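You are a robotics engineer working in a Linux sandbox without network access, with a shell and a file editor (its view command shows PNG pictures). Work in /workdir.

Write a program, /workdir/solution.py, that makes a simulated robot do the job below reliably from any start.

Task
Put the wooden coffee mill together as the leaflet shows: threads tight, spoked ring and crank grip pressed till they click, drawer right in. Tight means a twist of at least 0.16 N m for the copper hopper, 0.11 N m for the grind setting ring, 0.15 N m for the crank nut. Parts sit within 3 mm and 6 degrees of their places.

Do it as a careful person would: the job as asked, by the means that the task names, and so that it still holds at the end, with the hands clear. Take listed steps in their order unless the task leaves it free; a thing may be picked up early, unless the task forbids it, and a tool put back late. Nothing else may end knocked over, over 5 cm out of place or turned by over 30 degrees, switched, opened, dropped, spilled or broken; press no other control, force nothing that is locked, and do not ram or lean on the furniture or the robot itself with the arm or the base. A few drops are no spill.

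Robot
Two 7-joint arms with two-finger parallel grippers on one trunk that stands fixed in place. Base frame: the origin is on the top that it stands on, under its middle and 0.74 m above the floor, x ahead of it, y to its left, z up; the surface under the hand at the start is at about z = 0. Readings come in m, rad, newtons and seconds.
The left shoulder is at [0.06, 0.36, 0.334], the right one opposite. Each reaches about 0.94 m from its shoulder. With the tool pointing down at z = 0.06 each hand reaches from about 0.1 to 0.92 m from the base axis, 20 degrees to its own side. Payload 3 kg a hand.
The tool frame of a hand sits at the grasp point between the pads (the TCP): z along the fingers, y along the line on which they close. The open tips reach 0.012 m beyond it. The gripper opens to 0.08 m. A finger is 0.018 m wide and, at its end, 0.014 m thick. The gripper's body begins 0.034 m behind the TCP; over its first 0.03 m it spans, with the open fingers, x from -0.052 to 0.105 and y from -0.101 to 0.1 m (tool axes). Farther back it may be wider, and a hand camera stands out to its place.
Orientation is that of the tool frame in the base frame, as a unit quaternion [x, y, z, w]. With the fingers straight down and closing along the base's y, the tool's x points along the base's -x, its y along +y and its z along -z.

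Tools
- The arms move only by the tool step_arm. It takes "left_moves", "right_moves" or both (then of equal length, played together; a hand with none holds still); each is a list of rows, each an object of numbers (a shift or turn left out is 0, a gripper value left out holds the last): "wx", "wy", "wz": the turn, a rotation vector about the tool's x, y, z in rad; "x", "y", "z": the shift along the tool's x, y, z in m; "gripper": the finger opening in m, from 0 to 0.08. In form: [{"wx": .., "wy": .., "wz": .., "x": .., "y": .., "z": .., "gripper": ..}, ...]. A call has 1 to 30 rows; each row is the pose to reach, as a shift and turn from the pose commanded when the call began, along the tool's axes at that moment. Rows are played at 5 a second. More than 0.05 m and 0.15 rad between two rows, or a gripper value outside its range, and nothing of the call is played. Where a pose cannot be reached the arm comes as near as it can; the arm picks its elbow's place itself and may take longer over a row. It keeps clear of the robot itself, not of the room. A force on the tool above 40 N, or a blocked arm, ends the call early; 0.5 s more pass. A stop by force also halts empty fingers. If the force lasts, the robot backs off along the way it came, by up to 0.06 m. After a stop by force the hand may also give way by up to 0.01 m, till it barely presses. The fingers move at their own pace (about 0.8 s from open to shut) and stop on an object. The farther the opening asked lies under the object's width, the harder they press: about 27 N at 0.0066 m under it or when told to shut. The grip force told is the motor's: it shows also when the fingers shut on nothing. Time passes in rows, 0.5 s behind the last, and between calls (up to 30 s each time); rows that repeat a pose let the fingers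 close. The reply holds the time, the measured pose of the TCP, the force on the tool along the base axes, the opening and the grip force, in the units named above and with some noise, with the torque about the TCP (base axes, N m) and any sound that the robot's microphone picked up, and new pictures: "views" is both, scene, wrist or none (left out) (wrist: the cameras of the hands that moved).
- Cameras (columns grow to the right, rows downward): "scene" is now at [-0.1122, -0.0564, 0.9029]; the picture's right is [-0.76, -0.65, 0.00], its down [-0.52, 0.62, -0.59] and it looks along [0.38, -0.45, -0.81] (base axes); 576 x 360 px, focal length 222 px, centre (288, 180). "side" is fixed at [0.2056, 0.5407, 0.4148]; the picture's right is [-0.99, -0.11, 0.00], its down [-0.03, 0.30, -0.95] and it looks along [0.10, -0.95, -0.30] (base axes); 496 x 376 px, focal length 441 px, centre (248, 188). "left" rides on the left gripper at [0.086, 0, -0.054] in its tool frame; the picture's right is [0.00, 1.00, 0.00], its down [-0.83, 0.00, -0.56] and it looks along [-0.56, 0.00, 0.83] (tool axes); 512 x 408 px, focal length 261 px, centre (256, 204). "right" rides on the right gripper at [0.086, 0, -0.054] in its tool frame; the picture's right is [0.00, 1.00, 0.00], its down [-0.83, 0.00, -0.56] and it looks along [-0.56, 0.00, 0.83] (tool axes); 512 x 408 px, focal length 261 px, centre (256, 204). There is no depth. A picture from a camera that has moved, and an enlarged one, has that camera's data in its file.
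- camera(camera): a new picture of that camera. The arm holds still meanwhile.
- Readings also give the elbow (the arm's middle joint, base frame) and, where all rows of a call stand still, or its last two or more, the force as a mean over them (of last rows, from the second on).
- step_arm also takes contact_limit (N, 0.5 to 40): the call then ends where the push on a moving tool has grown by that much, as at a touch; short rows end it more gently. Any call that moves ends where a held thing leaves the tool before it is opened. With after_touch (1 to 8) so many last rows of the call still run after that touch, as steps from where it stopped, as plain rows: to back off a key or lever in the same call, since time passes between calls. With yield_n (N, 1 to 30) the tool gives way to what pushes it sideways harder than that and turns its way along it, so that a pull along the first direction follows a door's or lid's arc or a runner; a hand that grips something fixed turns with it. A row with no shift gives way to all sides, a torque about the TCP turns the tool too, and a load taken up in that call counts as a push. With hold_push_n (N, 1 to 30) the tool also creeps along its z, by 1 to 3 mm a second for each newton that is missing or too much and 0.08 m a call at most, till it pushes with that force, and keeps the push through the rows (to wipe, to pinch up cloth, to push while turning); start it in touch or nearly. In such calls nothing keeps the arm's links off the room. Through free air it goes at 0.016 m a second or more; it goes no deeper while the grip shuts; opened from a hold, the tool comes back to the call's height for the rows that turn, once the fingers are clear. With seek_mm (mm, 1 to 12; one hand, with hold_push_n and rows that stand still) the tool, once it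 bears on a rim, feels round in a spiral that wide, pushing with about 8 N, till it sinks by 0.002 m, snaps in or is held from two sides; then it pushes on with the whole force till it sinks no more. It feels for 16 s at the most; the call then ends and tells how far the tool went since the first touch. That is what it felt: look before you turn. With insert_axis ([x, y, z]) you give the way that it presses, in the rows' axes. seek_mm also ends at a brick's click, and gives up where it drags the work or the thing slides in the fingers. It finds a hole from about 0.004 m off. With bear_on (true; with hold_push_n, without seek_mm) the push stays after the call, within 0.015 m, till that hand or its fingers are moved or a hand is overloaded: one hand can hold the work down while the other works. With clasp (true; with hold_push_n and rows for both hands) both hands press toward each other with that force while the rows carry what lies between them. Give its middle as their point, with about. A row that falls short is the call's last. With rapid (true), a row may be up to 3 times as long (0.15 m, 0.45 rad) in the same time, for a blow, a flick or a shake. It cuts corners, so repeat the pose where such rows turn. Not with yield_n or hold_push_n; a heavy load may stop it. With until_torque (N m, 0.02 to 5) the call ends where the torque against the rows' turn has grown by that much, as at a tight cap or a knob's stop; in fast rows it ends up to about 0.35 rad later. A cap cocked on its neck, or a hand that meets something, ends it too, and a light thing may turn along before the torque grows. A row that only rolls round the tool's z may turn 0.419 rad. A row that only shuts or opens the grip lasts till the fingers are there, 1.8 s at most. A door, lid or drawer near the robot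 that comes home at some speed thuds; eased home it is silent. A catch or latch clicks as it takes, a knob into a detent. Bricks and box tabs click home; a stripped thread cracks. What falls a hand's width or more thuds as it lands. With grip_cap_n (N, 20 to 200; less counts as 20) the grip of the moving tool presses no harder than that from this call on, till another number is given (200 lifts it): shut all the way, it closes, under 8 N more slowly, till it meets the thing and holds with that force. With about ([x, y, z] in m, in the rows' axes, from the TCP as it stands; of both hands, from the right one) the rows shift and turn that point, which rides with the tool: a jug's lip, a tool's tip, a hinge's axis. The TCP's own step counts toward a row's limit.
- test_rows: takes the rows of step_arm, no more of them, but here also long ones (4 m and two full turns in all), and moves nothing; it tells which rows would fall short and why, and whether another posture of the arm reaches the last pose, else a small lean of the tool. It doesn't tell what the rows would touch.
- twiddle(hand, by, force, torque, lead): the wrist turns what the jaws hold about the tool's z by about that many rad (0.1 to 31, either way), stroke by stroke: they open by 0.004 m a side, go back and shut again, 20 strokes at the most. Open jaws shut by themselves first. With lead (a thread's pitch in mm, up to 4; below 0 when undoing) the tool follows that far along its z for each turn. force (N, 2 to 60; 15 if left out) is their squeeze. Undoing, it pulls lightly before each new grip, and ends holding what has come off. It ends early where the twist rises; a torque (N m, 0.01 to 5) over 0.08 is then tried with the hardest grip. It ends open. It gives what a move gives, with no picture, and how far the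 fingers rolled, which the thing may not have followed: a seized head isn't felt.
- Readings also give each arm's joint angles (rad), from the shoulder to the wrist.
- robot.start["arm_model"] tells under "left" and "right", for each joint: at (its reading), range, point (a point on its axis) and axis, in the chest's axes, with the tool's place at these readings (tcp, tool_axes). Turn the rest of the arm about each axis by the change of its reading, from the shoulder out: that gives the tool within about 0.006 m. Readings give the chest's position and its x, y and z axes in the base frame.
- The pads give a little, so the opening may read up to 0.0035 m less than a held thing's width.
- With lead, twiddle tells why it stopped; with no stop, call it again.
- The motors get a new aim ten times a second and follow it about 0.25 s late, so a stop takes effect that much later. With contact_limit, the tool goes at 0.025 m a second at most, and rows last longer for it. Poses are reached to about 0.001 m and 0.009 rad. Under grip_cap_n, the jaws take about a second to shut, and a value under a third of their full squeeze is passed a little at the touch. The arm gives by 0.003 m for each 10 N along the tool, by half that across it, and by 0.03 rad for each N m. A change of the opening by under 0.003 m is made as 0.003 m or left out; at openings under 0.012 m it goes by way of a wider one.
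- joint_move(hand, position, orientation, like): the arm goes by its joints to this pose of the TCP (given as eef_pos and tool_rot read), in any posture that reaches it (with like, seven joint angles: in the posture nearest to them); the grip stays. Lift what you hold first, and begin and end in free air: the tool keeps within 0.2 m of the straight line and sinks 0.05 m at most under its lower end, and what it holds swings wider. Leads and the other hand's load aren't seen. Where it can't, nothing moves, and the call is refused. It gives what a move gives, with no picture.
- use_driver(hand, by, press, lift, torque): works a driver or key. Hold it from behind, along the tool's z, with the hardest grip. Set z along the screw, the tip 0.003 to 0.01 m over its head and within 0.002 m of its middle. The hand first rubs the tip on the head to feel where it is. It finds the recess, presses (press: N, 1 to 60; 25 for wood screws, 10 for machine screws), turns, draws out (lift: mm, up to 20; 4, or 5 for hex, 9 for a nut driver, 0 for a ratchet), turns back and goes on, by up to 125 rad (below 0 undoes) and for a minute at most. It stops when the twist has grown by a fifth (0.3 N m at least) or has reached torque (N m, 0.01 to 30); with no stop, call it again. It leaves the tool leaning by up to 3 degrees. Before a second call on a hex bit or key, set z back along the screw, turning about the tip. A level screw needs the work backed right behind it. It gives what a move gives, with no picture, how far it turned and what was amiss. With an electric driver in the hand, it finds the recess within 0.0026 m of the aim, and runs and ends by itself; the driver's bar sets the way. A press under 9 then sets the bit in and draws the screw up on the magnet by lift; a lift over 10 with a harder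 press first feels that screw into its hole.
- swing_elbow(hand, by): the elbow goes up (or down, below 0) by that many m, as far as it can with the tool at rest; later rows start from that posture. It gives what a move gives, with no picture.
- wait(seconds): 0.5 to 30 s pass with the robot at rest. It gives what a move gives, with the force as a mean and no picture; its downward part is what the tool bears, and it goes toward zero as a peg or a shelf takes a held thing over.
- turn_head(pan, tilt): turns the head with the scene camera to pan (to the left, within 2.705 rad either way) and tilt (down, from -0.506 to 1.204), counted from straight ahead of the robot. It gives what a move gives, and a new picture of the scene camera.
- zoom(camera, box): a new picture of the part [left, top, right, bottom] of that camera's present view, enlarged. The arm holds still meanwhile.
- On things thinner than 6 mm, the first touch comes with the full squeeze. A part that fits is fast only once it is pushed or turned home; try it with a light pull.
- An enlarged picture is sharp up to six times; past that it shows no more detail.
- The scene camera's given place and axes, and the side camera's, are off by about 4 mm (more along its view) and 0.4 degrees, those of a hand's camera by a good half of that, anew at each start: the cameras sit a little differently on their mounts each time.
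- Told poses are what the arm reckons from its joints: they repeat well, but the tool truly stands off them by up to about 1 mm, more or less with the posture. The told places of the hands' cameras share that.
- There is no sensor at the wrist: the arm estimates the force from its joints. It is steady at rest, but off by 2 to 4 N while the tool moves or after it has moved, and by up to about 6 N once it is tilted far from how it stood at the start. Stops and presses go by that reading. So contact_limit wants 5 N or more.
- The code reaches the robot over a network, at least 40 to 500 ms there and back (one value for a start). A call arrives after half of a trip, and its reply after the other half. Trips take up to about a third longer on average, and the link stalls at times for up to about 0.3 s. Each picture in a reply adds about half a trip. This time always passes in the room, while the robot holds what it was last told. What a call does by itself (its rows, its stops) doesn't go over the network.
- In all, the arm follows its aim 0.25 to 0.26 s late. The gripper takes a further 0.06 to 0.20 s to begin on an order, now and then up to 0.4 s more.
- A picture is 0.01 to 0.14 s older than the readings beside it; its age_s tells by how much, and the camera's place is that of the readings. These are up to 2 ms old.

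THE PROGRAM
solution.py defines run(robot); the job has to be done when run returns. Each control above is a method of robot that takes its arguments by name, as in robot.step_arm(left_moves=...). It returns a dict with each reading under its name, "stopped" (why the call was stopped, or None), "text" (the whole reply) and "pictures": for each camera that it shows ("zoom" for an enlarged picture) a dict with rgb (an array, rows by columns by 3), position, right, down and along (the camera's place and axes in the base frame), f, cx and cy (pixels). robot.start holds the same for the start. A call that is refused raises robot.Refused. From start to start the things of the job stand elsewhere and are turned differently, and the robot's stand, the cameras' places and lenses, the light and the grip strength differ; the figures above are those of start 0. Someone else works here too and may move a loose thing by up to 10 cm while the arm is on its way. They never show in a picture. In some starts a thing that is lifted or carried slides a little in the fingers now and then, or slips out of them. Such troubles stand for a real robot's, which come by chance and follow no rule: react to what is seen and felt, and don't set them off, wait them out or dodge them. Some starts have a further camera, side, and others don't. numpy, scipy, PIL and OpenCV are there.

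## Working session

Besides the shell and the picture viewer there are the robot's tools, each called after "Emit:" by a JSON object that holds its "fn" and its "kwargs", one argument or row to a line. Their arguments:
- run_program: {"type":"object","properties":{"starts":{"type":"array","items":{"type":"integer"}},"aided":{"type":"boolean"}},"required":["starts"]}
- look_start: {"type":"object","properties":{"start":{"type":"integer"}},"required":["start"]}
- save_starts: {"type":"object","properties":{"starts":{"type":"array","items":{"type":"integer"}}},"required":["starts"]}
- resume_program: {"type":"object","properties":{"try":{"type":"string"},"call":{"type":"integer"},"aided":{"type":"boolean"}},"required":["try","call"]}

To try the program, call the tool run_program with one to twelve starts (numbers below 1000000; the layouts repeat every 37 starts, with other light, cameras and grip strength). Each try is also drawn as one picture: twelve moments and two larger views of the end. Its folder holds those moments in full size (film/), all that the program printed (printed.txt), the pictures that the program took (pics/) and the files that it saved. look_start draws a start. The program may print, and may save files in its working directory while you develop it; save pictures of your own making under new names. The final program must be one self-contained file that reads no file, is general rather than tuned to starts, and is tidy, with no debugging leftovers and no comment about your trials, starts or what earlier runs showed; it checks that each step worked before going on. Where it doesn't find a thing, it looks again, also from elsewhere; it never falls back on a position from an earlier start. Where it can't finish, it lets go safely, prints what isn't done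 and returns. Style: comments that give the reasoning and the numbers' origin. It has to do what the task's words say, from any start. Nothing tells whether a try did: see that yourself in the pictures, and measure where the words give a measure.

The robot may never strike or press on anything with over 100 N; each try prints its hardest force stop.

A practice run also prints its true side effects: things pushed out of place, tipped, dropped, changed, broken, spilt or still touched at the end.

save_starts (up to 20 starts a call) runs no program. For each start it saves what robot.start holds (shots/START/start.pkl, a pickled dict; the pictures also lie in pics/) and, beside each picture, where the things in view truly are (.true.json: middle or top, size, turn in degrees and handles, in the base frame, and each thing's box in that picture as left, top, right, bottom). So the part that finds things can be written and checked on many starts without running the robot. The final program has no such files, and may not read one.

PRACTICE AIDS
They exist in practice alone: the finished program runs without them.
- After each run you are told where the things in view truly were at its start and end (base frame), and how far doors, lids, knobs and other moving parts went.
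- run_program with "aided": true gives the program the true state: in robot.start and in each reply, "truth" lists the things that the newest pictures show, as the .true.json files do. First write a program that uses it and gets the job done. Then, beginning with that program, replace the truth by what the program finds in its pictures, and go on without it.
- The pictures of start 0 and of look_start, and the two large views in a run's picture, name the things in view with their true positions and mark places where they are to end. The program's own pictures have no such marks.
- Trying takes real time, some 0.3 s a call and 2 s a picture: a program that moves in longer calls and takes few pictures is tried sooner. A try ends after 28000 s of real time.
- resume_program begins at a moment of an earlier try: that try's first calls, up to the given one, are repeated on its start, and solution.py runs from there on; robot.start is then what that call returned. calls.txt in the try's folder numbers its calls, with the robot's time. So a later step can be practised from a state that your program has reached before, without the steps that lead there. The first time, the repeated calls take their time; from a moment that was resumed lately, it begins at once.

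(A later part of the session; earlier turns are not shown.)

```bash
cd /workdir; cat dev/src/10_geom.py dev/src/15_solids.py dev/src/20_parts.py
```

```text
import copy
import itertools
import re
from types import SimpleNamespace

import cv2
import numpy as np
from scipy import ndimage
from scipy.optimize import least_squares
from scipy.spatial import cKDTree
from scipy.spatial.transform import Rotation

# --------------------------------------------------------------------------------------
# Geometry. A pose is a 4 x 4 matrix; lengths are in metres, angles in radians.
# --------------------------------------------------------------------------------------
MM = 0.001
DEG = np.pi / 180
UP = np.array([0.0, 0.0, 1.0])


class Trouble(Exception):
    """A step did not work out; the message says what was seen or felt."""


def turn(axis, angle):
    """Rotation matrices about coordinate axis 0, 1 or 2, for any array of angles."""
    angle = np.asarray(angle, float)
    i, j = (axis + 1) % 3, (axis + 2) % 3
    rot = np.zeros(angle.shape + (3, 3))
    rot[..., axis, axis] = 1
    rot[..., i, i] = rot[..., j, j] = np.cos(angle)
    rot[..., j, i] = np.sin(angle)
    rot[..., i, j] = -np.sin(angle)
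    return rot


def pose(place=(0, 0, 0), rot=np.eye(3)):
    matrix = np.eye(4)
    matrix[:3, :3], matrix[:3, 3] = rot, place
    return matrix


def upright(x, y, z=0.0, yaw=0.0):
    return pose((x, y, z), turn(2, yaw))


def inverse(frame):
    return pose(-frame[:3, :3].T @ frame[:3, 3], frame[:3, :3].T)


def carry(frame, points):
    """Points given in a frame, expressed in that frame's parent."""
    return np.asarray(points, float) @ frame[:3, :3].T + frame[:3, 3]


def shifted(frame, by):
    return pose(frame[:3, 3] + by, frame[:3, :3])


def swung(frame, centre, rotvec):
    """The frame after a turn about a point."""
    rot = Rotation.from_rotvec(rotvec).as_matrix()
    return pose(centre + rot @ (frame[:3, 3] - centre), rot @ frame[:3, :3])


def rotvec_of(rot):
    return Rotation.from_matrix(rot).as_rotvec()


def wrap(angle, period=2 * np.pi):
    return (angle + period / 2) % period - period / 2


def yaw_of(frame):
    return np.arctan2(frame[1, 0], frame[0, 0])


def tilt_of(frame):
    return np.arccos(np.clip(frame[2, 2], -1, 1))


def norm(vectors):
    return np.linalg.norm(vectors, axis=-1)


def unit(vectors):
    return vectors / np.maximum(norm(vectors), 1e-12)[..., None]


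def hand_rot(yaw, pitch=0.0):
    """Fingers down with the camera on the robot's side at yaw 0; pitch lifts the camera."""
    return turn(2, yaw) @ turn(1, pitch) @ np.diag([-1.0, 1.0, -1.0])


def between(start, end, step, step_angle):
    """Evenly spaced poses on the straight way from start (left out) to end."""
    shift = end[:3, 3] - start[:3, 3]
    spin = rotvec_of(end[:3, :3] @ start[:3, :3].T)
    count = max(1, int(np.ceil(max(norm(shift) / step, norm(spin) / step_angle) - 1e-6)))
    return [shifted(swung(start, start[:3, 3], spin * k / count), shift * k / count)
            for k in range(1, count + 1)]


def along(way, step, step_angle):
    """A list of poses with the gaps filled in."""
    return way[:1] + [frame for a, b in zip(way, way[1:]) for frame in between(a, b, step, step_angle)]


def swept(frames, balls):
    """Where balls (x, y, z, radius) come to be at each of these poses, as one array."""
    frames = np.asarray(frames)
    centres = balls[:, :3] @ np.swapaxes(frames[:, :3, :3], 1, 2) + frames[:, None, :3, 3]
    return np.c_[centres.reshape(-1, 3), np.tile(balls[:, 3], len(frames))]


class Blocks:
    """Obstacles: boxes whose upright edges may be rounded, which covers cylinders too."""

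    def __init__(self, blocks):
        """blocks: (pose of the middle, half sizes, rounding radius) each."""
        self.into = np.array([inverse(frame)[:3] for frame, _, _ in blocks])
        self.half = np.array([half for _, half, _ in blocks], float)
        self.round = np.array([radius for _, _, radius in blocks], float)

    def distances(self, points):
        """Distance from each point to each block."""
        points = np.asarray(points)
        local = points.reshape(-1, 3) @ self.into[:, :, :3].reshape(-1, 3).T
        out = np.maximum(abs(local.reshape(-1, len(self.half), 3) + self.into[:, :, 3]) - self.half, 0)
        side = np.maximum(np.hypot(out[..., 0], out[..., 1]) - self.round, 0)
        return np.hypot(side, out[..., 2]).reshape(points.shape[:-1] + (-1,))

    def distance(self, points):
        return self.distances(points).min(-1)


def box_block(frame, x, y, z):
    """The block that spans these ranges in a frame."""
    span = np.array([x, y, z], float)
    return frame @ pose(span.mean(1)), np.diff(span)[:, 0] / 2, 0.0


def round_block(frame, radius, z):
    return frame @ pose((0, 0, np.mean(z))), (0, 0, (z[1] - z[0]) / 2), radius


def block_corners(block, margin):
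    """Points whose hull is the block with a margin round it."""
    frame, half, radius = block
    ring = turn(2, np.arange(10, 360, 20) * DEG)[:, :, 0]
    outward = np.vstack([ring + UP, ring - UP])
    return carry(frame, np.sign(outward) * half + outward * (radius + margin, radius + margin, margin))


# --------------------------------------------------------------------------------------
# Shapes. A part is a few turned solids and bricks; from them come the edges that a camera
# should see and what they hide.
# --------------------------------------------------------------------------------------
class Lathe:
    """A turned solid, from its half section: (radius, height) in mm, anticlockwise."""
    AROUND = np.linspace(0, 2 * np.pi, 40, endpoint=False)

    def __init__(self, section, frame=np.eye(4)):
        self.frame = frame
        self.start = np.array(section, float) * MM
        self.run = np.roll(self.start, -1, 0) - self.start
        self.normal = unit(self.run[:, ::-1] * (1, -1))
        before = np.roll(self.normal, 1, 0)
        # A bend of under 35 degrees stands for a smooth curve and draws no line.
        self.sharp = ((before * self.normal).sum(1) < np.cos(35 * DEG)) & (self.start[:, 0] > 0)
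        self.outward = unit(before + self.normal)

    @staticmethod
    def spun(section, angles):
        """Section points (n, 2) turned to angles (n, m) or (m,)."""
        radius, height = section[:, :1], section[:, 1:]
        return np.stack(np.broadcast_arrays(radius * np.cos(angles), radius * np.sin(angles), height), -1)

    def edges(self, eye):
        """Points on rims and outlines, the edge's direction there, and the way out of the solid."""
        rims = self.spun(self.start[self.sharp], self.AROUND)
        parts = [(rims, np.cross(UP, rims), self.spun(self.outward[self.sharp], self.AROUND))]
        # An outline runs where the line of sight grazes the surface.
        counts = np.where(abs(self.normal[:, 0]) > 0.05, np.clip(norm(self.run) / 0.002, 1, 16), 0)
        side = np.repeat(np.arange(len(counts)), counts.astype(int))
        share = np.concatenate([(np.arange(n) + 0.5) / max(n, 1) for n in counts.astype(int)])
        on, normal = self.start[side] + share[:, None] * self.run[side], self.normal[side]
        cosine = (on[:, 0] - normal[:, 1] * (eye[2] - on[:, 1]) / normal[:, 0]) / np.hypot(*eye[:2])
        real = (abs(cosine) < 1) & (on[:, 0] > 0)
        angles = np.arctan2(eye[1], eye[0]) + np.arccos(cosine[real])[:, None] * (1, -1)
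        points, normals = self.spun(on[real], angles), self.spun(normal[real], angles)
        parts.append((points, np.cross(normals, points - eye), normals))
        return [np.vstack([part[k].reshape(-1, 3) for part in parts]) for k in range(3)]

    def hits(self, eye, rays):
        """For each ray, the share of its length at which it first meets the solid."""
        a, b = self.normal.T
        offset = (self.normal * self.start).sum(1) - b * eye[2]
        flat, rise = rays[:, :2], rays[:, 2:]
        square = a ** 2 * (flat ** 2).sum(1)[:, None] - (b * rise) ** 2
        linear = a ** 2 * (flat @ eye[:2])[:, None] + offset * b * rise
        root = np.sqrt(np.maximum(linear ** 2 - square * (a ** 2 * (eye[:2] @ eye[:2]) - offset ** 2), 0))
        share = (-linear + np.array([root, -root])) / np.where(square == 0, 1e-20, square)
        radius = np.hypot(eye[0] + share * rays[:, :1], eye[1] + share * rays[:, 1:2]) - self.start[:, 0]
        height = eye[2] + share * rise - self.start[:, 1]
        on_side = (radius * self.run[:, 0] + height * self.run[:, 1]) / (self.run ** 2).sum(1)
        real = (abs(radius * a + height * b) < 1e-6) & (on_side >= 0) & (on_side <= 1) & (share > 0)
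        return np.where(real, share, np.inf).min((0, 2))

    def skin(self):
        """Points all over the surface."""
        return self.spun(self.start + self.run / 2, self.AROUND[::2]).reshape(-1, 3)

    def reach(self, direction):
        """How far the solid extends in a direction."""
        return (self.start @ (norm(direction[:2]), direction[2])).max()


class Brick:
    """A box that spans these x, y and z ranges (mm)."""

    def __init__(self, x, y, z):
        span = np.array([x, y, z], float) * MM
        self.frame = pose(span.mean(1))
        self.half = np.diff(span)[:, 0] / 2
        points, directions, outward = [], [], []
        for axis, signs in itertools.product(range(3), itertools.product((-1, 1), repeat=2)):
            count = int(np.clip(self.half[axis] / 0.001, 2, 22))
            corner = np.tile(np.insert(np.array(signs, float), axis, 0), (count, 1))
            outward.append(unit(corner))
            corner[:, axis] = (2 * np.arange(count) + 1) / count - 1
            points.append(corner * self.half)
            directions.append(np.tile(np.eye(3)[axis], (count, 1)))
        self.lines = np.vstack(points), np.vstack(directions), np.vstack(outward)

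    def edges(self, eye):
        return self.lines

    def hits(self, eye, rays):
        shares = (np.array([-self.half, self.half])[:, None] - eye) / np.where(rays == 0, 1e-20, rays)
        enter, leave = shares.min(0).max(1), shares.max(0).min(1)
        return np.where((enter < leave) & (leave > 0), np.maximum(enter, 0), np.inf)

    def skin(self):
        grid = np.array(list(itertools.product((-1, -0.6, -0.2, 0.2, 0.6, 1), repeat=3)))
        return grid[(abs(grid) == 1).sum(1) == 1] * self.half

    def reach(self, direction):
        return self.half @ abs(direction)


class Wire:
    """Straight edges, each given by its two ends (mm); they hide nothing."""

    def __init__(self, ends):
        self.frame = np.eye(4)
        start, end = np.array(ends, float).transpose(1, 0, 2) * MM
        self.points = np.linspace(start, end, 14).reshape(-1, 3)
        self.directions = np.tile(end - start, (14, 1))

    def edges(self, eye):
        return self.points, self.directions, 0 * self.points

    def hits(self, eye, rays):
        return np.full(len(rays), np.inf)

    def skin(self):
        return self.points


def hidden(eye, points, solids):
    """Which points lie behind one of the (solid, pose of its part) pairs."""
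    behind = np.zeros(len(points), bool)
    for solid, frame in solids:
        into = inverse(frame @ solid.frame)
        behind |= solid.hits(carry(into, eye), (points - eye) @ into[:3, :3].T) < 0.999
    return behind


class Model:
    """The shape of a part. Its origin is under its middle as it stands upright."""

    def __init__(self, name, solids, bulk=None, round_=True):
        self.name, self.solids, self.round = name, solids, round_
        self.skin = np.vstack([carry(solid.frame, solid.skin()) for solid in solids])
        self.low, self.high = self.skin.min(0), self.skin.max(0)
        self.middle, self.size = (self.low + self.high) / 2, norm(self.high - self.low)
        self.radius, self.height = norm(self.skin[:, :2]).max(), self.high[2]
        if round_:
            self.middle[:2] = 0
            self.size = np.hypot(2 * self.radius, self.height)
        # As an obstacle it is a few blocks, as a load a few balls.
        self.bulk = bulk or [round_block(np.eye(4), self.radius, (0, self.height))]
        cells = np.unique(np.round(self.skin / 0.025), axis=0, return_inverse=True)[1].ravel()
        groups = [self.skin[cells == k] for k in range(cells.max() + 1)]
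        self.balls = np.array([[*g.mean(0), norm(g - g.mean(0)).max() + MM] for g in groups])

    def resting(self, rot):
        """The pose in which the part, turned like this, has its middle over the origin and touches the table."""
        depth = max(solid.reach(solid.frame[:3, :3].T @ -rot[2]) - rot[2] @ solid.frame[:3, 3]
                    for solid in self.solids)
        return pose(np.r_[-(rot @ self.middle)[:2], depth], rot)

    @property
    def on_side(self):
        """How a round part is turned when it has fallen over: with its middle as low as can be."""
        return min(turn(1, np.arange(70, 110) * DEG), key=lambda rot: carry(self.resting(rot), self.middle)[2])


def joined(name, members):
    """One model made of (model, pose) members."""
    solids = []
    for model, frame in members:
        for solid in map(copy.copy, model.solids):
            solid.frame = frame @ solid.frame
            solids.append(solid)
    return Model(name, solids, round_=False)


def box(x, y, z):
    return box_block(np.eye(4), *np.array([x, y, z]) * MM)


def drum(radius, z, x=0):
    return round_block(pose((x * MM, 0, 0)), radius * MM, np.array(z) * MM)


def tube(inner, outer, low, high, chamfer=0.7):
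    c = chamfer
    return [(inner + c, low), (outer - c, low), (outer, low + c), (outer, high - c),
            (outer - c, high), (inner + c, high), (inner, high - c), (inner, low + c)]


def lid(inner, outer, high, chamfer=0.7):
    """The chamfered top of a section, from the outside in."""
    return tube(inner, outer, 0, high, chamfer)[3:7]


def pin(radius, low, high, chamfer=0.7):
    return [(radius, low), (radius, high - chamfer), (radius - chamfer, high), (0, high)]


# All sizes in mm, measured by laying these shapes on enlarged pictures of the parts.
# The mill opens to its -y. The drawer's knob is at its -y, the crank's hub is its origin.
MILL = Model("mill body", [
    Brick((-64.8, 64.8), (-64.8, 64.8), (0, 9.7)), Brick((-52, 52), (-52, 52), (63.5, 70)),
    Brick((-52, -38.2), (-52, 52), (10, 63.5)), Brick((38.2, 52), (-52, 52), (10, 63.5)),
    Brick((-38.2, 38.2), (-52, 52), (48, 63.5)), Brick((-38.2, 38.2), (40, 52), (10, 48)),
    Lathe([(21.4, 70), (25.6, 70)] + lid(21.4, 25.6, 80, 1)),
    Lathe([(0, 70), (4.5, 70), (0, 70.05)])]
    + [Lathe([(0, 70), (3.3, 70), (2.3, 71.4), (0, 72)], pose((x, y, 0)))
       for x, y in itertools.product((-0.0433, 0.0433), repeat=2)],
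    [box((-65, 65), (-65, 65), (0, 10)), box((-52, 52), (-52, 52), (0, 70)), drum(25.6, (0, 80))], False)
DRAWER = Model("drawer", [
    Brick((-37, 37), (-32, 56.5), (0, 4)), Brick((-37, -33.3), (-32, 56.5), (0, 34.7)),
    Brick((33.3, 37), (-32, 56.5), (0, 34.7)), Brick((-37, 37), (52.8, 56.5), (0, 34.7)),
    Brick((-37, 37), (-32, -28.3), (0, 34.7)), Brick((-44, 44), (-37.7, -32), (0, 44)),
    Lathe([(0, 0), (4, 0), (4, 8.2), (9, 11.8), (9, 15.5), (5, 18.9), (0, 19.5)],
          pose((0, -0.0377, 0.019), turn(0, np.pi / 2)))],
    [box((-37, 37), (-32, 57), (0, 35)), box((-44, 44), (-38, -32), (0, 44)),
     box((-9, 9), (-57, -38), (10, 28))], False)
BURR = Model("ring burr", [Lathe(tube(15, 21, 0, 20, 1))])
SHAFT = Model("burr shaft", [
    Lathe([(0, 0), (3.3, 0), (4, 0.7), (4, 14), (13.8, 14), (13.8, 17.7), (6.6, 33.8), (0, 33.8)]),
    Lathe([(0, 33.8), (4, 33.8), (4, 103.5), (0, 103.5)]),
    Lathe([(0, 112.5)] + pin(2.45, 112.5, 125, 0.9))],
    [drum(14, (0, 34)), drum(4, (0, 125))])
SQUARE = Model("shaft's square", [Brick((-2.65, 2.65), (-2.65, 2.65), (103.5, 112.5))], round_=False)
HOLDER = Model("shaft holder", [      # its origin is under the hole for the shaft
    Brick((-30, 100), (-28, 28), (0, 16.2)),
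    Lathe([(0, 16.2)] + pin(3.7, 16.2, 28, 0.3), pose((0.07, 0, 0)))],
    [box((-30, 100), (-28, 28), (0, 16)), drum(4, (0, 28), 70)], False)
HOPPER = Model("copper hopper", [
    Lathe([(26, 0), (29.6, 0)] + lid(26, 29.6, 55) + [(26, 29), (18, 21.5), (18, 20.5), (26, 20.5)])])
SPOKED = Model("spoked ring", [
    Lathe([(22.1, 0), (25.6, 0), (25.6, 5), (28.9, 5), (29.6, 5.7)] + lid(22.1, 29.6, 12)),
    Lathe(tube(7.3, 11.6, 3, 20))], [drum(29.6, (0, 12)), drum(11.6, (0, 20))])
BUSH = Model("bronze bush", [
    Lathe([(4.3, 0), (6.3, 0), (6.9, 0.6), (6.9, 15.2), (9.3, 15.2), (10, 15.9)] + lid(4.3, 10, 23))])
SETTING = Model("grind setting ring", [
    Lathe([(12, 0), (19.9, 0), (19.9, 15.5), (18.9, 16.2), (19.4, 16.8)] + lid(4.4, 19.4, 20)
          + [(4.4, 16), (12, 16)])])
SPACER = Model("crank spacer", [Lathe(tube(4.4, 10, 0, 9))])
CRANK_LENGTH = 0.072
CRANK = Model("crank", [
    Brick((-9, -3.25), (-9, 9), (0, 10)), Brick((3.25, 9), (-9, 9), (0, 10)),
    Brick((-3.25, 3.25), (-9, -3.25), (0, 10)), Brick((-3.25, 3.25), (3.25, 9), (0, 10)),
    Brick((9, 66), (-6.7, 6.7), (1.2, 8.7)),
    Lathe([(0, 0), (9, 0), (9, 10)] + pin(3.5, 10, 23), pose((CRANK_LENGTH, 0, 0)))],
    [box((-9, 81), (-9, 9), (0, 10)), drum(3.5, (0, 23), 72)], False)
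NUT = Model("crank nut", [
    Lathe([(2.5, 0), (6.1, 0), (6.1, 4), (12.2, 4), (12.2, 13.5), (11.5, 14), (8.6, 14), (7.8, 15.6),
           (6.4, 16.9), (4.6, 17.8), (2.4, 18.3), (0, 18.5), (0, 12), (2.5, 12)])])
GRIP = Model("crank grip", [
    Lathe([(3.9, 0), (11.3, 0), (12, 0.7), (12, 14.6), (11.6, 15.2), (14.4, 22.3), (14.3, 26.5), (11.6, 32.8),
           (9, 34.9), (4.5, 36.7), (0, 37.1), (0, 13), (3.9, 13)])])
# The leaflets are A3 sheets that lean back by 30 degrees; the origin is under the lower edge.
SHEET = [(0, -210, 4), (0, 210, 4), (150, 210, 262), (150, -210, 262)]
LEAFLET = Model("leaflet", [Wire(list(zip(SHEET, SHEET[1:] + SHEET[:1])))], round_=False)
# The inner edges of the posts beside the mill's opening.
POSTS = Model("mill's opening", [Wire([[(x, -52.5, 14), (x, -52.5, 46)] for x in (-38.2, 38.2)])], round_=False)

# Mean colours in pictures, as logarithms against the table's colour, which takes out light and
# colour cast: brightness, red over green, green over blue. Large parts are looked for first.
COLOURS = {MILL: (-.43, .06, .09), HOLDER: (-.06, .05, .06), DRAWER: (-.43, .06, .06), SHAFT: (-.12, -.03, -.07),
           HOPPER: (-.34, .28, .17), SPOKED: (-.75, -.07, -.14), CRANK: (.05, -.09, -.16),
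           BURR: (-.45, -.07, -.14), SETTING: (-.56, -.58, .10), GRIP: (-.6, .1, -.01), NUT: (-.29, .14, .39),
           BUSH: (-.38, .24, .14), SPACER: (.28, -.10, -.14)}


class Thing:
    """A part, and where it is believed to be (None: not known)."""

    def __init__(self, model, frame=None):
        self.model, self.frame = model, frame
        self.hint = None        # where it was when it got lost

    def lose(self, place):
        self.frame, self.hint = None, place

    @property
    def middle(self):
        return carry(self.frame, self.model.middle)

    @property
    def blocks(self):
        return [(self.frame @ middle, half, radius) for middle, half, radius in self.model.bulk]

    @property
    def lies(self):
        return tilt_of(self.frame) > 0.5

    def __str__(self):
        return self.model.name
```

```bash
cd /workdir; cat dev/src/40_vision.py dev/src/45_scan.py dev/src/65_survey.py
```

```text
# --------------------------------------------------------------------------------------
# Seeing. There is no depth, so a part is placed by laying its shape's edges on the edges
# in the picture.
# --------------------------------------------------------------------------------------
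class Picture:
    def __init__(self, shot, camera, fingers=(), tool=None):
        self.rgb = shot["rgb"]
        self.focal, self.centre = shot["f"], np.array([shot["cx"], shot["cy"]])
        self.camera = camera        # pose: x right, y down, z along the view
        self.fingers = list(fingers)
        self.screens = list(fingers)    # (solid, pose) pairs known to stand in the view
        self.tool = tool
        self.size = np.array(self.rgb.shape[1::-1])
        self.blind = np.zeros(self.rgb.shape[:2], bool)     # where the robot is in the way
        # In logarithms an edge is as strong in shade as in light; the 30 tames dark grain.
        self.tone = np.log(self.rgb.astype(np.float32) + 30)
        self.blurs, self.slopes = {}, {}

    @property
    def eye(self):
        return self.camera[:3, 3]

    def project(self, points):
        local = (points - self.eye) @ self.camera[:3, :3]
        return self.centre + self.focal * local[..., :2] / np.maximum(local[..., 2:], 1e-3)

    def rays(self, pixels):
        local = np.concatenate([(pixels - self.centre) / self.focal, np.ones(pixels.shape[:-1] + (1,))], -1)
        return unit(local @ self.camera[:3, :3].T)

    def at(self, layer, pixels):
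        """The values that a layer of the picture has at these pixels."""
        columns, rows = (pixels[..., k].clip(0, self.size[k] - 1).astype(int) for k in (0, 1))
        return layer.reshape(-1, *layer.shape[2:]).take(rows * self.size[0] + columns, 0)

    def motion(self, points, shifts):
        """How the points' pixels move when the points move by small shifts."""
        return (self.project(points + shifts * 1e-5) - self.project(points)) * 1e5

    def shows(self, pixels, border=2):
        inside = abs(pixels - self.size / 2) < self.size / 2 - border
        return inside[..., 0] & inside[..., 1] & ~self.at(self.blind, pixels)

    def pixel_size(self, point):
        return (point - self.eye) @ self.camera[:3, 2] / self.focal

    def blurred(self, sigma):
        sigma = max(0.75, round(sigma * 2) / 2)
        if sigma not in self.blurs:
            self.blurs[sigma] = cv2.GaussianBlur(self.tone, (0, 0), sigma)
        return self.blurs[sigma]

    def slope(self, sigma):
        """Per pixel, the edge strength (0 to 1) times the cosine and sine of twice its direction."""
        sigma = max(0.75, round(sigma * 2) / 2)
        if sigma not in self.slopes:
            gx, gy = (cv2.Sobel(self.blurred(sigma), -1, k, 1 - k) * (sigma + 0.7) / 8 for k in (1, 0))
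            pair = np.stack([(gx * gx - gy * gy).sum(2), 2 * (gx * gy).sum(2)], -1)
            power = norm(pair)[..., None]
            self.slopes[sigma] = pair / (power + FAINT_EDGE ** 2)
        return self.slopes[sigma]

    def outline(self, model, frame, screens=()):
        """The visible edge points of a part (in its own frame) and their normals in the picture."""
        found = []
        for solid in model.solids:
            points, directions, outward = solid.edges(carry(inverse(frame @ solid.frame), self.eye))
            rot = solid.frame[:3, :3].T
            found.append((carry(solid.frame, points), directions @ rot, outward @ rot))
        own, directions, outward = (np.vstack(arrays) for arrays in zip(*found))
        points = carry(frame, own)
        keep = self.shows(self.project(points)) & (points[:, 2] > -0.002)
        solids = [(solid, frame) for solid in model.solids] + list(screens) + self.screens
        keep[keep] = ~hidden(self.eye, carry(frame, own + 0.0003 * outward)[keep], solids)
        heading = unit(self.motion(points[keep], unit(directions[keep]) @ frame[:3, :3].T))
        return own[keep], heading[:, ::-1] * (1, -1)

    def nearest_edges(self, pixels, normals, reach):
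        """Along each normal: how far off the best edge lies (px), and its strength (0 to 1)."""
        sigma = reach / 5
        steps = np.linspace(-reach, reach, 21)
        where = (pixels[:, None] + steps[:, None] * normals[:, None] - 0.5).astype(np.float32)
        strip = cv2.remap(self.blurred(sigma), where[..., 0], where[..., 1], cv2.INTER_CUBIC,
                          borderMode=cv2.BORDER_REPLICATE)
        slope = norm(np.gradient(strip, steps, axis=1)) * (max(sigma, 0.75) + 0.7)
        left, middle, right = slope[:, :-2], slope[:, 1:-1], slope[:, 2:]
        appeal = np.where((middle >= left) & (middle > right), np.sqrt(middle), 0)
        best = (appeal * np.exp(-1.5 * (steps[1:-1] / reach) ** 2)).argmax(1)
        rows = np.arange(len(best))
        left, middle, right, appeal = (a[rows, best] for a in (left, middle, right, appeal))
        vertex = np.clip((right - left) / (2 * (2 * middle - left - right) + 1e-9), -1, 1)
        strength = (appeal > 0) * middle ** 2 / (middle ** 2 + FAINT_EDGE ** 2)
        return steps[best + 1] + vertex * (steps[1] - steps[0]), strength

    def agreement(self, pixels, normals, sigma):
        """How well edges of the right direction run through these pixels (0 to 1 each)."""
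        pair = self.at(self.slope(sigma), pixels)
        return np.maximum(pair[..., 0] * (normals[..., 0] ** 2 - normals[..., 1] ** 2)
                          + pair[..., 1] * 2 * normals[..., 0] * normals[..., 1], 0)


FAINT_EDGE = 0.05       # an edge of this slope counts half: well above wood grain and noise
SIZE_ERROR = 0.12 * MM  # how well the models' radii are known
FEW_POINTS = 12         # with less of an outline in view, a part counts as hidden


def nudged(frame, axes, change):
    """The frame after a small shift and turn (six numbers) along and about the given axes."""
    rot = axes[:3, :3]
    return shifted(swung(frame, axes[:3, 3], rot @ change[3:]), rot @ change[:3])


def adjust(sightings, place, spread, reaches, guess=0.0):
    """Finds the numbers that lay the outlines best on the pictures' edges.

    sightings: (picture, model) pairs. place(numbers): the pose for each of them. spread: how
    far from zero each number is expected (0: it is fixed). reaches: how far an edge is
    looked for in each round. Gives the numbers and the share of the outlines that found an edge."""
    spread = np.asarray(spread, float)
    free, numbers = np.flatnonzero(spread), np.zeros(len(spread)) + guess
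    for reach in reaches:
        outlines = [picture.outline(model, frame)
                    for (picture, model), frame in zip(sightings, place(numbers))]
        used = [k for k, (own, _) in enumerate(outlines) if len(own)]
        if not used:
            return numbers, 0.0
        for _ in range(3):
            frames = place(numbers)
            moved = [place(numbers + 1e-5 * np.eye(len(spread))[k]) for k in free]
            rows, gaps, weights, close = [], [], [], []
            for k in used:
                picture, (own, normals) = sightings[k][0], outlines[k]
                pixels = picture.project(carry(frames[k], own))
                grain = picture.pixel_size(carry(frames[k], own.mean(0)))
                span = max(reach / grain, 2.5)
                gap, strength = picture.nearest_edges(pixels, normals, span)
                rows.append(np.array([((picture.project(carry(other[k], own)) - pixels) * normals).sum(1)
                                      for other in moved]).T * 1e5)
                gaps.append(gap)
                # Neighbouring points share their errors, so one counts as good to a quarter
                # of a millimetre or one pixel only.
                weights.append(strength / (1 + (gap / (0.4 * span)) ** 2) ** 2
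                               / max(0.25 * MM / grain, 1) ** 2)
                close.append(strength * (abs(gap) < max(0.35 * MM / grain, 1.2)))
            rows, gaps, weights = np.vstack(rows), np.concatenate(gaps), np.concatenate(weights)
            normal = rows.T @ (rows * weights[:, None]) + np.diag(spread[free] ** -2)
            numbers[free] += np.linalg.solve(normal, rows.T @ (weights * gaps)
                                             - numbers[free] / spread[free] ** 2)
    return numbers, float(np.concatenate(close).mean())


def best_shift(picture, model, frame, axes, reach, step):
    """Tries shifts on a grid along the given axes; gives the best pose and its score."""
    ticks = np.arange(-int(reach / step), int(reach / step) + 1) * step
    shifts = np.array(list(itertools.product(ticks, repeat=len(axes)))) @ axes
    own, normals = picture.outline(model, frame)
    if len(own) < FEW_POINTS:
        return frame, 0.0
    every = slice(None, None, 1 + len(own) // 250)
    points = carry(frame, own[every])
    pixels = picture.project(points + shifts[:, None])
    sigma = 0.45 * step / picture.pixel_size(points.mean(0))
    scores = (picture.agreement(pixels, normals[every], sigma) * picture.shows(pixels)).mean(1)
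    return shifted(frame, shifts[scores.argmax()]), scores.max()


def best_turn(picture, model, frame, centre, yaws, reach, step):
    """The same for several turns about the upright through a centre, with shifts on the level."""
    return max((best_shift(picture, model, swung(frame, centre, yaw * UP), np.eye(3)[:2], reach, step)
                for yaw in yaws), key=lambda found: found[1])


def fit(picture, model, frame, axes, spread, reach=2 * MM, start=None):
    """Moves a part along and about the axes till it fits the picture.

    frame is where it is expected and spread how sure that is; start is a better first guess.
    Gives the pose, and the share of its outline that lies on edges."""
    # A model a tenth of a millimetre too large looks like a part nearer to the camera. A
    # seventh number, a shift along the line of sight, takes that up and is then dropped.
    own = picture.outline(model, frame if start is None else start)[0]
    if len(own) < FEW_POINTS:
        return frame, 0.0
    sight = carry(frame, own.mean(0)) - picture.eye
    spread = np.r_[spread, SIZE_ERROR / norm(own.std(0))]
    guess = np.zeros(7)
    if start is not None:
        change = inverse(axes) @ start @ inverse(frame) @ axes
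        guess[:6] = np.r_[change[:3, 3], rotvec_of(change[:3, :3])]
    numbers, share = adjust([(picture, model)], lambda n: [shifted(nudged(frame, axes, n[:6]), n[6] * sight)],
                            spread, reach * np.array([1, 0.5, 0.25]), guess)
    return nudged(frame, axes, numbers[:6]), share


class Scan:
    """A picture that is searched for parts whose place is not known.

    The table is smooth, so each part makes a blob of edges, on which the shapes are tried."""

    def __init__(self, picture, robot_balls, blocks, area):
        """blocks: what is known to stand in the view. area: the x and y ranges to be searched."""
        self.picture, size = picture, picture.size
        rays = picture.rays(np.stack(np.meshgrid(*(np.arange(2, side, 4) for side in size)), -1))
        towards = robot_balls[:, :3] - picture.eye
        blind = (rays @ towards.T > np.sqrt(np.maximum(norm(towards) ** 2 - robot_balls[:, 3] ** 2, 0))).any(-1)
        ground = picture.eye[:2] + rays[..., :2] * picture.eye[2] / np.maximum(-rays[..., 2:], 1e-3)
        table = ((ground > np.min(area, 1)) & (ground < np.max(area, 1))).all(-1) & ~blind
        blind, self.bare = (cv2.resize(mask.astype(np.uint8), tuple(size), interpolation=cv2.INTER_NEAREST)
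                            for mask in (blind, table))
        picture.blind = blind > 0
        self.cover(blocks)
        self.grain = picture.pixel_size(self.on_level(size / 2, 0))
        tone = picture.tone - np.median(picture.tone[self.bare > 0][::7], 0) if self.bare.any() else picture.tone
        self.colour = np.dstack([tone.mean(2), tone[..., 0] - tone[..., 1], tone[..., 1] - tone[..., 2]])
        # Not table: sharp edges, and what is greyer than wood even in shade.
        self.busy = (norm(picture.slope(1)) > 0.6) | (self.colour[..., 2] < -0.12)

    def on_level(self, pixel, height):
        ray = self.picture.rays(np.asarray(pixel, float))
        return self.picture.eye + ray * (self.picture.eye[2] - height) / max(-ray[2], 0.05)

    def cover(self, blocks):
        """Takes what these blocks hide out of the search."""
        for block in blocks:
            points = block_corners(block, 3 * MM)
            points = points[(points - self.picture.eye) @ self.picture.camera[:3, 2] > 0.02]
            if len(points) > 2:
                cv2.fillConvexPoly(self.bare, cv2.convexHull(self.picture.project(points).astype(np.int32)), 0)

    def sees(self, points):
        """Which of these points on the table are seen to be empty."""
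        pixels, empty = self.picture.project(points), self.bare > 0
        for blob in self.blobs():
            empty[blob[:, 1], blob[:, 0]] = False
        return self.picture.shows(pixels, 10) & self.picture.at(empty, pixels)

    def blobs(self):
        """The pixels of each patch of edges; single lines, such as the tape's or a shadow's, drop out."""
        def disc(size):
            return cv2.getStructuringElement(cv2.MORPH_ELLIPSE, (int(size / self.grain) | 1,) * 2)

        busy = self.bare * self.busy
        for change, size in ((cv2.MORPH_CLOSE, 8 * MM), (cv2.MORPH_OPEN, 7 * MM), (cv2.MORPH_CLOSE, 10 * MM)):
            busy = cv2.morphologyEx(busy, change, disc(size))
        labels = ndimage.label(busy)[0]
        return [np.c_[columns, rows] for rows, columns in ndimage.value_indices(labels, ignore_value=0).values()]

    def off_colour(self, model, colours):
        """In standard deviations; shade and highlights make a strong colour vary more."""
        return norm((colours - COLOURS[model]) / ((0.2, 0.055, 0.055) + 0.15 * np.abs(COLOURS[model])
                                                   + (0.15 * (model is CRANK), 0, 0)))

    def against(self, model, frame):
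        """What speaks against a part being there, apart from its edges."""
        picture, skin = self.picture, carry(frame, model.skin)
        facing = ~hidden(picture.eye, skin + unit(picture.eye - skin) * 0.5 * MM, [(s, frame) for s in model.solids])
        pixels = picture.project(skin[facing])
        shown = picture.shows(pixels)
        if shown.mean() < 0.5:
            return 1.0
        off = self.off_colour(model, np.median(picture.at(self.colour, pixels[shown]), 0))
        covered = (picture.at(self.bare, pixels) == 0).mean()
        # A small shape finds edges anywhere on a larger thing; a true part has table round it.
        hull = cv2.convexHull(pixels.astype(np.float32))[:, 0]
        around = np.linspace(hull, np.roll(hull, 1, 0), 5).reshape(-1, 2)
        around += unit(around - hull.mean(0)) * 6 * MM / picture.pixel_size(skin.mean(0))
        crowded = (picture.at(self.bare, around) * (norm(picture.at(picture.slope(1), around)) > 0.88)).mean()
        return 0.04 * max(off - 1.5, 0) ** 2 + 0.3 * max(covered - 0.25, 0) + 0.5 * max(crowded - 0.12, 0)

    def find(self, model, rots, largest):
        """The best (pose, merit) for a part that rests turned in one of these ways, in blobs up to a size."""
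        picture, step, guesses = self.picture, 1.1 * MM + model.size / 55, []
        yaw_step = min(4 * step / model.size, 20 * DEG)
        for blob, rot in itertools.product(self.blobs(), rots):
            centre, radius = cv2.minEnclosingCircle(blob.astype(np.float32))
            alike = (self.off_colour(model, picture.at(self.colour, blob)) < 2.5).sum()
            grain = picture.pixel_size(self.on_level(centre, 0))
            if not 0.5 * model.size < 2 * radius * grain < largest or alike * grain ** 2 < 0.015 * model.size ** 2:
                continue
            # The blob may be a piece of the part, or hold its shadow and its neighbours as well.
            reach = abs(radius * grain - 0.45 * model.size) + 0.15 * model.size + 2 * MM
            middle = self.on_level(centre, carry(model.resting(rot), model.middle)[2])
            circle = np.pi / 2 if model is MILL else 2 * np.pi
            yaws = [0] if model.round and abs(rot[2, 2]) > 0.99 else np.arange(0, circle, yaw_step)
            tries = [best_shift(picture, model, upright(*middle[:2], 0, yaw) @ model.resting(rot),
                                np.eye(3)[:2], reach, step) for yaw in yaws]
            guesses += [(score - self.against(model, frame), frame, len(yaws) > 1)
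                        for frame, score in sorted(tries, key=lambda found: -found[1])[:4]]
        found = []
        for _, frame, turns in sorted(guesses, key=lambda guess: -guess[0])[:7]:
            yaws = np.linspace(-0.6, 0.6, 7) * yaw_step if turns else [0]
            frame, _ = best_turn(picture, model, frame, carry(frame, model.middle), yaws, 1.5 * step, step / 3)
            frame, share = fit(picture, model, frame, pose(carry(frame, model.middle)),
                               [3 * MM, 3 * MM, 0, 0, 0, 0.1 * turns])
            # Seen from above, a fallen part still fits its standing shape, but not the other way round.
            found.append((frame, share - self.against(model, frame) + 0.1 * (abs(frame[2, 2]) < 0.5)))
        return max(found, key=lambda option: option[1], default=(None, 0.0))


# --------------------------------------------------------------------------------------
# Finding the room and the parts: with the head first, then with the hand cameras where the
# robot or a large part was in the way.
# --------------------------------------------------------------------------------------
SURE = 0.68         # merit at which a part counts as found; right ones give 0.75 and more
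TILE = np.array([96, 60])       # the head's picture is sharp up to six times
UPSIDE_DOWN = turn(1, np.pi)
SHAFT_IN_HOLDER = 3.5 * MM


def robot_blocks(arms):
    """The robot's own post and the feet of its arms."""
    blocks = [round_block(np.eye(4), 0.05, (0, 0.2)), box_block(np.eye(4), (-0.2, 0.02), (-0.05, 0.05), (0, 0.75))]
    for arm in arms:
        foot = upright(*arm.shoulder[:2])
        blocks += [round_block(foot, 0.075, (0, 0.27)), box_block(foot, (-0.16, 0.05), (-0.095, 0.095), (0, 0.1))]
    return blocks


class Finder(Hands):
    # ---- the room ----
    def unfold(self):
        """Parks the arms before anything is known: each stays within the room that it takes now and at rest."""
        cell = self.cell
        for arm in cell.arms:
            hand = arm.hand_balls(OPEN)
            links, tips = arm.balls(np.array([arm.joints, REST]), hand)
            centres = np.concatenate([links[:, ~UPPER_ARM], tips], 1)
            radii = np.r_[LINK_BALLS[~UPPER_ARM, 3], hand[:, 3]][:, None] + 0.025
            low, high = (centres - radii).min((0, 1)), (centres + radii).max((0, 1))
            cell.fixtures = robot_blocks(cell.arms) + [
                box_block(np.eye(4), (high[0], 2), (-2, 2), (0, 2)), box_block(np.eye(4), (-2, 2), (-2, low[1]), (0, 2)),
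                box_block(np.eye(4), (0.15, 2), (-2, 2), (0, min(low[2], SHEET[2][2] * MM)))]
            arm.park()

    def see_room(self, picture):
        """Finds the yellow tape that marks off this workplace, and the leaflets on either side of it."""
        ys = np.arange(-0.45, 0.45, 2 * MM)
        grid = np.stack(np.broadcast_arrays(np.arange(0.15, 0.6, 0.01)[:, None], ys, 0), -1)
        yellow = picture.at(picture.tone[..., 1] - picture.tone[..., 2], picture.project(grid))
        stripe = ndimage.uniform_filter1d(np.median(yellow[:, 9:-9] - np.maximum(yellow[:, :-18], yellow[:, 18:]), 0), 5)
        if stripe.max() < 0.15:
            raise Trouble("the yellow tape is not in view")
        tape, leaflets = ys[9 + stripe.argmax()], []
        for aside in (-0.29, 0.27):
            frame = upright(0.5, tape + aside)
            frame, _ = best_turn(picture, LEAFLET, frame, frame[:3, 3], np.arange(-10, 11) * DEG, 0.13, 4 * MM)
            frame, share = fit(picture, LEAFLET, frame, frame, [0.01, 0.01, 0, 0, 0, 0.05], 8 * MM)
            if share < GOOD_FIT:
                raise Trouble("a leaflet is not in view")
            leaflets.append(frame)
        self.furnish(tape, leaflets)

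    def furnish(self, tape, leaflets):
        """Sets up what must not be touched. The distances were measured in pictures of the bench."""
        cell = self.cell
        self.leaflets = leaflets
        # From where the tape passes the neighbour's leaflet: walls, two cups, the rest of their kit.
        mark = upright(leaflets[1][0, 3], tape)
        cell.tape, cell.wall, cell.front = tape, tape - 0.705, mark[0, 3] + 0.195
        cell.fixtures = robot_blocks(cell.arms) + [
            box_block(mark, (-2, 2), (-2, -0.705), (0, 2)), box_block(mark, (0.195, 2), (-2, 2), (0, 2)),
            round_block(mark @ upright(-0.09, 0.083), 0.052, (0, 0.07)),
            round_block(mark @ upright(-0.22, 0.072), 0.052, (0, 0.072)),
            box_block(mark, (-0.36, 0.2), (0.13, 0.75), (0, 0.075)), box_block(mark, (-0.13, 0.2), (0.2, 0.75), (0, 0.16))]
        for frame in leaflets:
            cell.fixtures += [box_block(frame @ pose(rot=turn(1, 30 * DEG)), (-0.004, 0.03), (-0.21, 0.21), (0, 0.31)),
                              box_block(frame, (0, 0.2), (-0.21, 0.21), (0, 0.005))]

    # ---- the parts ----
    @property
    def area(self):
        return [(0.0, self.cell.front - 0.01), (self.cell.wall + 0.01, self.cell.tape + 0.13)]

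    def missing(self):
        return [self.cell.things[model] for model in COLOURS if self.cell.things[model].frame is None]

    def overview(self):
        """One sharp picture of the workplace, put together from enlarged ones of the head camera."""
        cell = self.cell
        for arm in cell.arms:
            arm.park()
        shot = cell.call("turn_head", pan=0, tilt=1.1)["pictures"]["scene"]
        whole = Picture(shot, shifted(told_camera(shot), cell.head_error))
        if cell.tape is None:
            self.see_room(whole)
        corners = whole.project(np.array(list(itertools.product(*self.area, [0]))))
        counts = np.minimum(np.ceil(np.ptp(corners, axis=0) / TILE), whole.size // TILE).astype(int)
        first = np.clip(corners.min(0), 0, whole.size - counts * TILE).astype(int)
        tiles = [[cell.call("zoom", camera="scene", box=[int(n) for n in (u, v, u + TILE[0], v + TILE[1])])
                  ["pictures"]["zoom"] for u in first[0] + TILE[0] * np.arange(counts[0])]
                 for v in first[1] + TILE[1] * np.arange(counts[1])]
        rgb = np.vstack([np.hstack([tile["rgb"] for tile in row]) for row in tiles])
        return Picture(dict(tiles[0][0], rgb=rgb), whole.camera)

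    def scan(self, picture, viewer=None):
        """Looks for the missing parts in a picture from the head, or from the camera of the arm viewer."""
        cell, balls = self.cell, []
        for arm in cell.arms:
            hand = arm.hand_balls(arm.width)
            if arm is viewer:
                hand = hand[len(HAND_BALLS):]
            links, tips = arm.balls(arm.joints, hand)
            balls += [np.c_[tips, hand[:, 3] + 3 * MM], np.c_[links, LINK_BALLS[:, 3]]]
        low = [(frame, half, radius) for frame, half, radius in cell.fixtures if half[2] < 0.2]
        scan = Scan(picture, np.vstack(balls), low + [b for thing in cell.standing() for b in thing.blocks], self.area)
        holder = cell.things[HOLDER]
        for thing in self.missing():
            # While one of the large things is not found, a large blob may be a piece of it.
            model = thing.model
            largest = model.size + 0.03 if model.size < 0.1 < self.missing()[0].model.size else 1
            if model is SHAFT:
                options = [scan.find(SHAFT, [SHAFT.on_side], largest)] if thing.hint is not None else []
                if holder.frame is not None:
                    frame = holder.frame @ pose((0, 0, SHAFT_IN_HOLDER))
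                    options.append(fit(picture, SHAFT, frame, frame, [2 * MM, 2 * MM, 0, DEG, DEG, 0]))
                frame, merit = max(options, key=lambda option: option[1], default=(None, 0.0))
            else:
                # Burr and spacer are the same either way up. Only the top-heavy parts fall over by themselves.
                rots = [np.eye(3)] + [model.on_side] * (model in (BUSH, GRIP))
                if model.round and thing.hint is not None:
                    rots = [np.eye(3), model.on_side] + [UPSIDE_DOWN] * (model not in (BURR, SPACER))
                frame, merit = scan.find(model, rots, largest)
            if merit > SURE:
                thing.frame = frame
                scan.cover(thing.blocks)
                picture.screens += [(solid, frame) for solid in model.solids]
        return scan

    def search_table(self, seen_by=None):
        """Takes the hand cameras over the table till nothing is missing; seen_by is a scan already made."""
        cell = self.cell
        places = np.array(list(itertools.product(*(np.arange(low, high, 0.02) for low, high in self.area), [0.01])))
        places = places[Blocks(cell.fixtures).distance(places) > 0.015]
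        for scan in (seen_by, None):
            unseen = places if scan is None else places[~scan.sees(places)]
            while self.missing():
                unseen = unseen[cell.blocks().distance(unseen) > 0.009]
                if not len(unseen):
                    break
                # First where a part was lost, else where the most is left to be seen.
                hints = [thing.hint[:2] for thing in self.missing() if thing.hint is not None]
                worth = (-norm(unseen[:, :2] - hints[0]) if hints
                         else cKDTree(unseen).query_ball_point(unseen, 0.1, return_length=True))
                point = unseen[np.argmax(worth)]
                unseen = unseen[norm(unseen - point) > 0.03]
                arm = self.face(point, 0.3, cell.arms)
                if arm:
                    arm.fingers(OPEN)
                    scan = self.scan(cell.look(arm, point, 0.3), arm)
                    unseen = unseen[~scan.sees(unseen)]
        if self.missing():
            raise Trouble(f"the {self.missing()[0]} is nowhere to be seen")

    def open_sides(self, picture, quarters):
        """Of these quarter turns of the mill, those that a picture leaves possible for its opening."""
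        unseen = []
        for quarter in quarters:
            frame = self.cell.mill.frame @ upright(0, 0, 0, quarter * np.pi / 2)
            own, normals = picture.outline(POSTS, frame)
            if len(own) < 20 or unit(carry(inverse(frame), picture.eye) - POSTS.middle)[1] > -0.25:
                unseen.append(quarter)
            elif picture.agreement(picture.project(carry(frame, own)), normals, 1.5).mean() > 0.5:
                return [quarter]
        return unseen

    def see_opening(self):
        """Looks at the mill's sides till the open one is known; from above all four are alike."""
        cell = self.cell
        ahead = yaw_of(cell.mill.frame) + np.pi / 2
        quarters = sorted(range(4), key=lambda quarter: -np.cos(ahead + quarter * np.pi / 2))
        for quarter in list(quarters):
            if quarter in quarters and len(quarters) > 1:
                headings = ahead + np.array([0, -25, 25, -45, 45]) * DEG + quarter * np.pi / 2
                arm = self.face(cell.mill.middle, 0.21, cell.arms, headings)
                if arm:
                    quarters = self.open_sides(self.see_mill(arm), quarters)
        if len(quarters) != 1:
            raise Trouble("the mill's opening is not seen")
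        cell.set_mill(cell.mill.frame @ upright(0, 0, 0, quarters[0] * np.pi / 2))

    def survey(self):
        cell = self.cell
        self.unfold()
        scan = self.scan(self.overview())
        for arm in cell.arms:
            cell.calibrate(arm)
        if cell.mill.frame is not None:
            # The head's camera is off by up to a centimetre at the table; a hand's tells by how much.
            by_head = cell.mill.frame
            self.inspect(cell.arms)
            cell.head_error = (cell.mill.frame - by_head)[:3, 3] * (1, 1, 0)
            for thing in cell.standing([cell.mill]):
                thing.frame = shifted(thing.frame, cell.head_error)
            self.furnish(cell.tape + cell.head_error[1], [shifted(frame, cell.head_error) for frame in self.leaflets])
        self.search_table(scan)
        self.see_opening()
```

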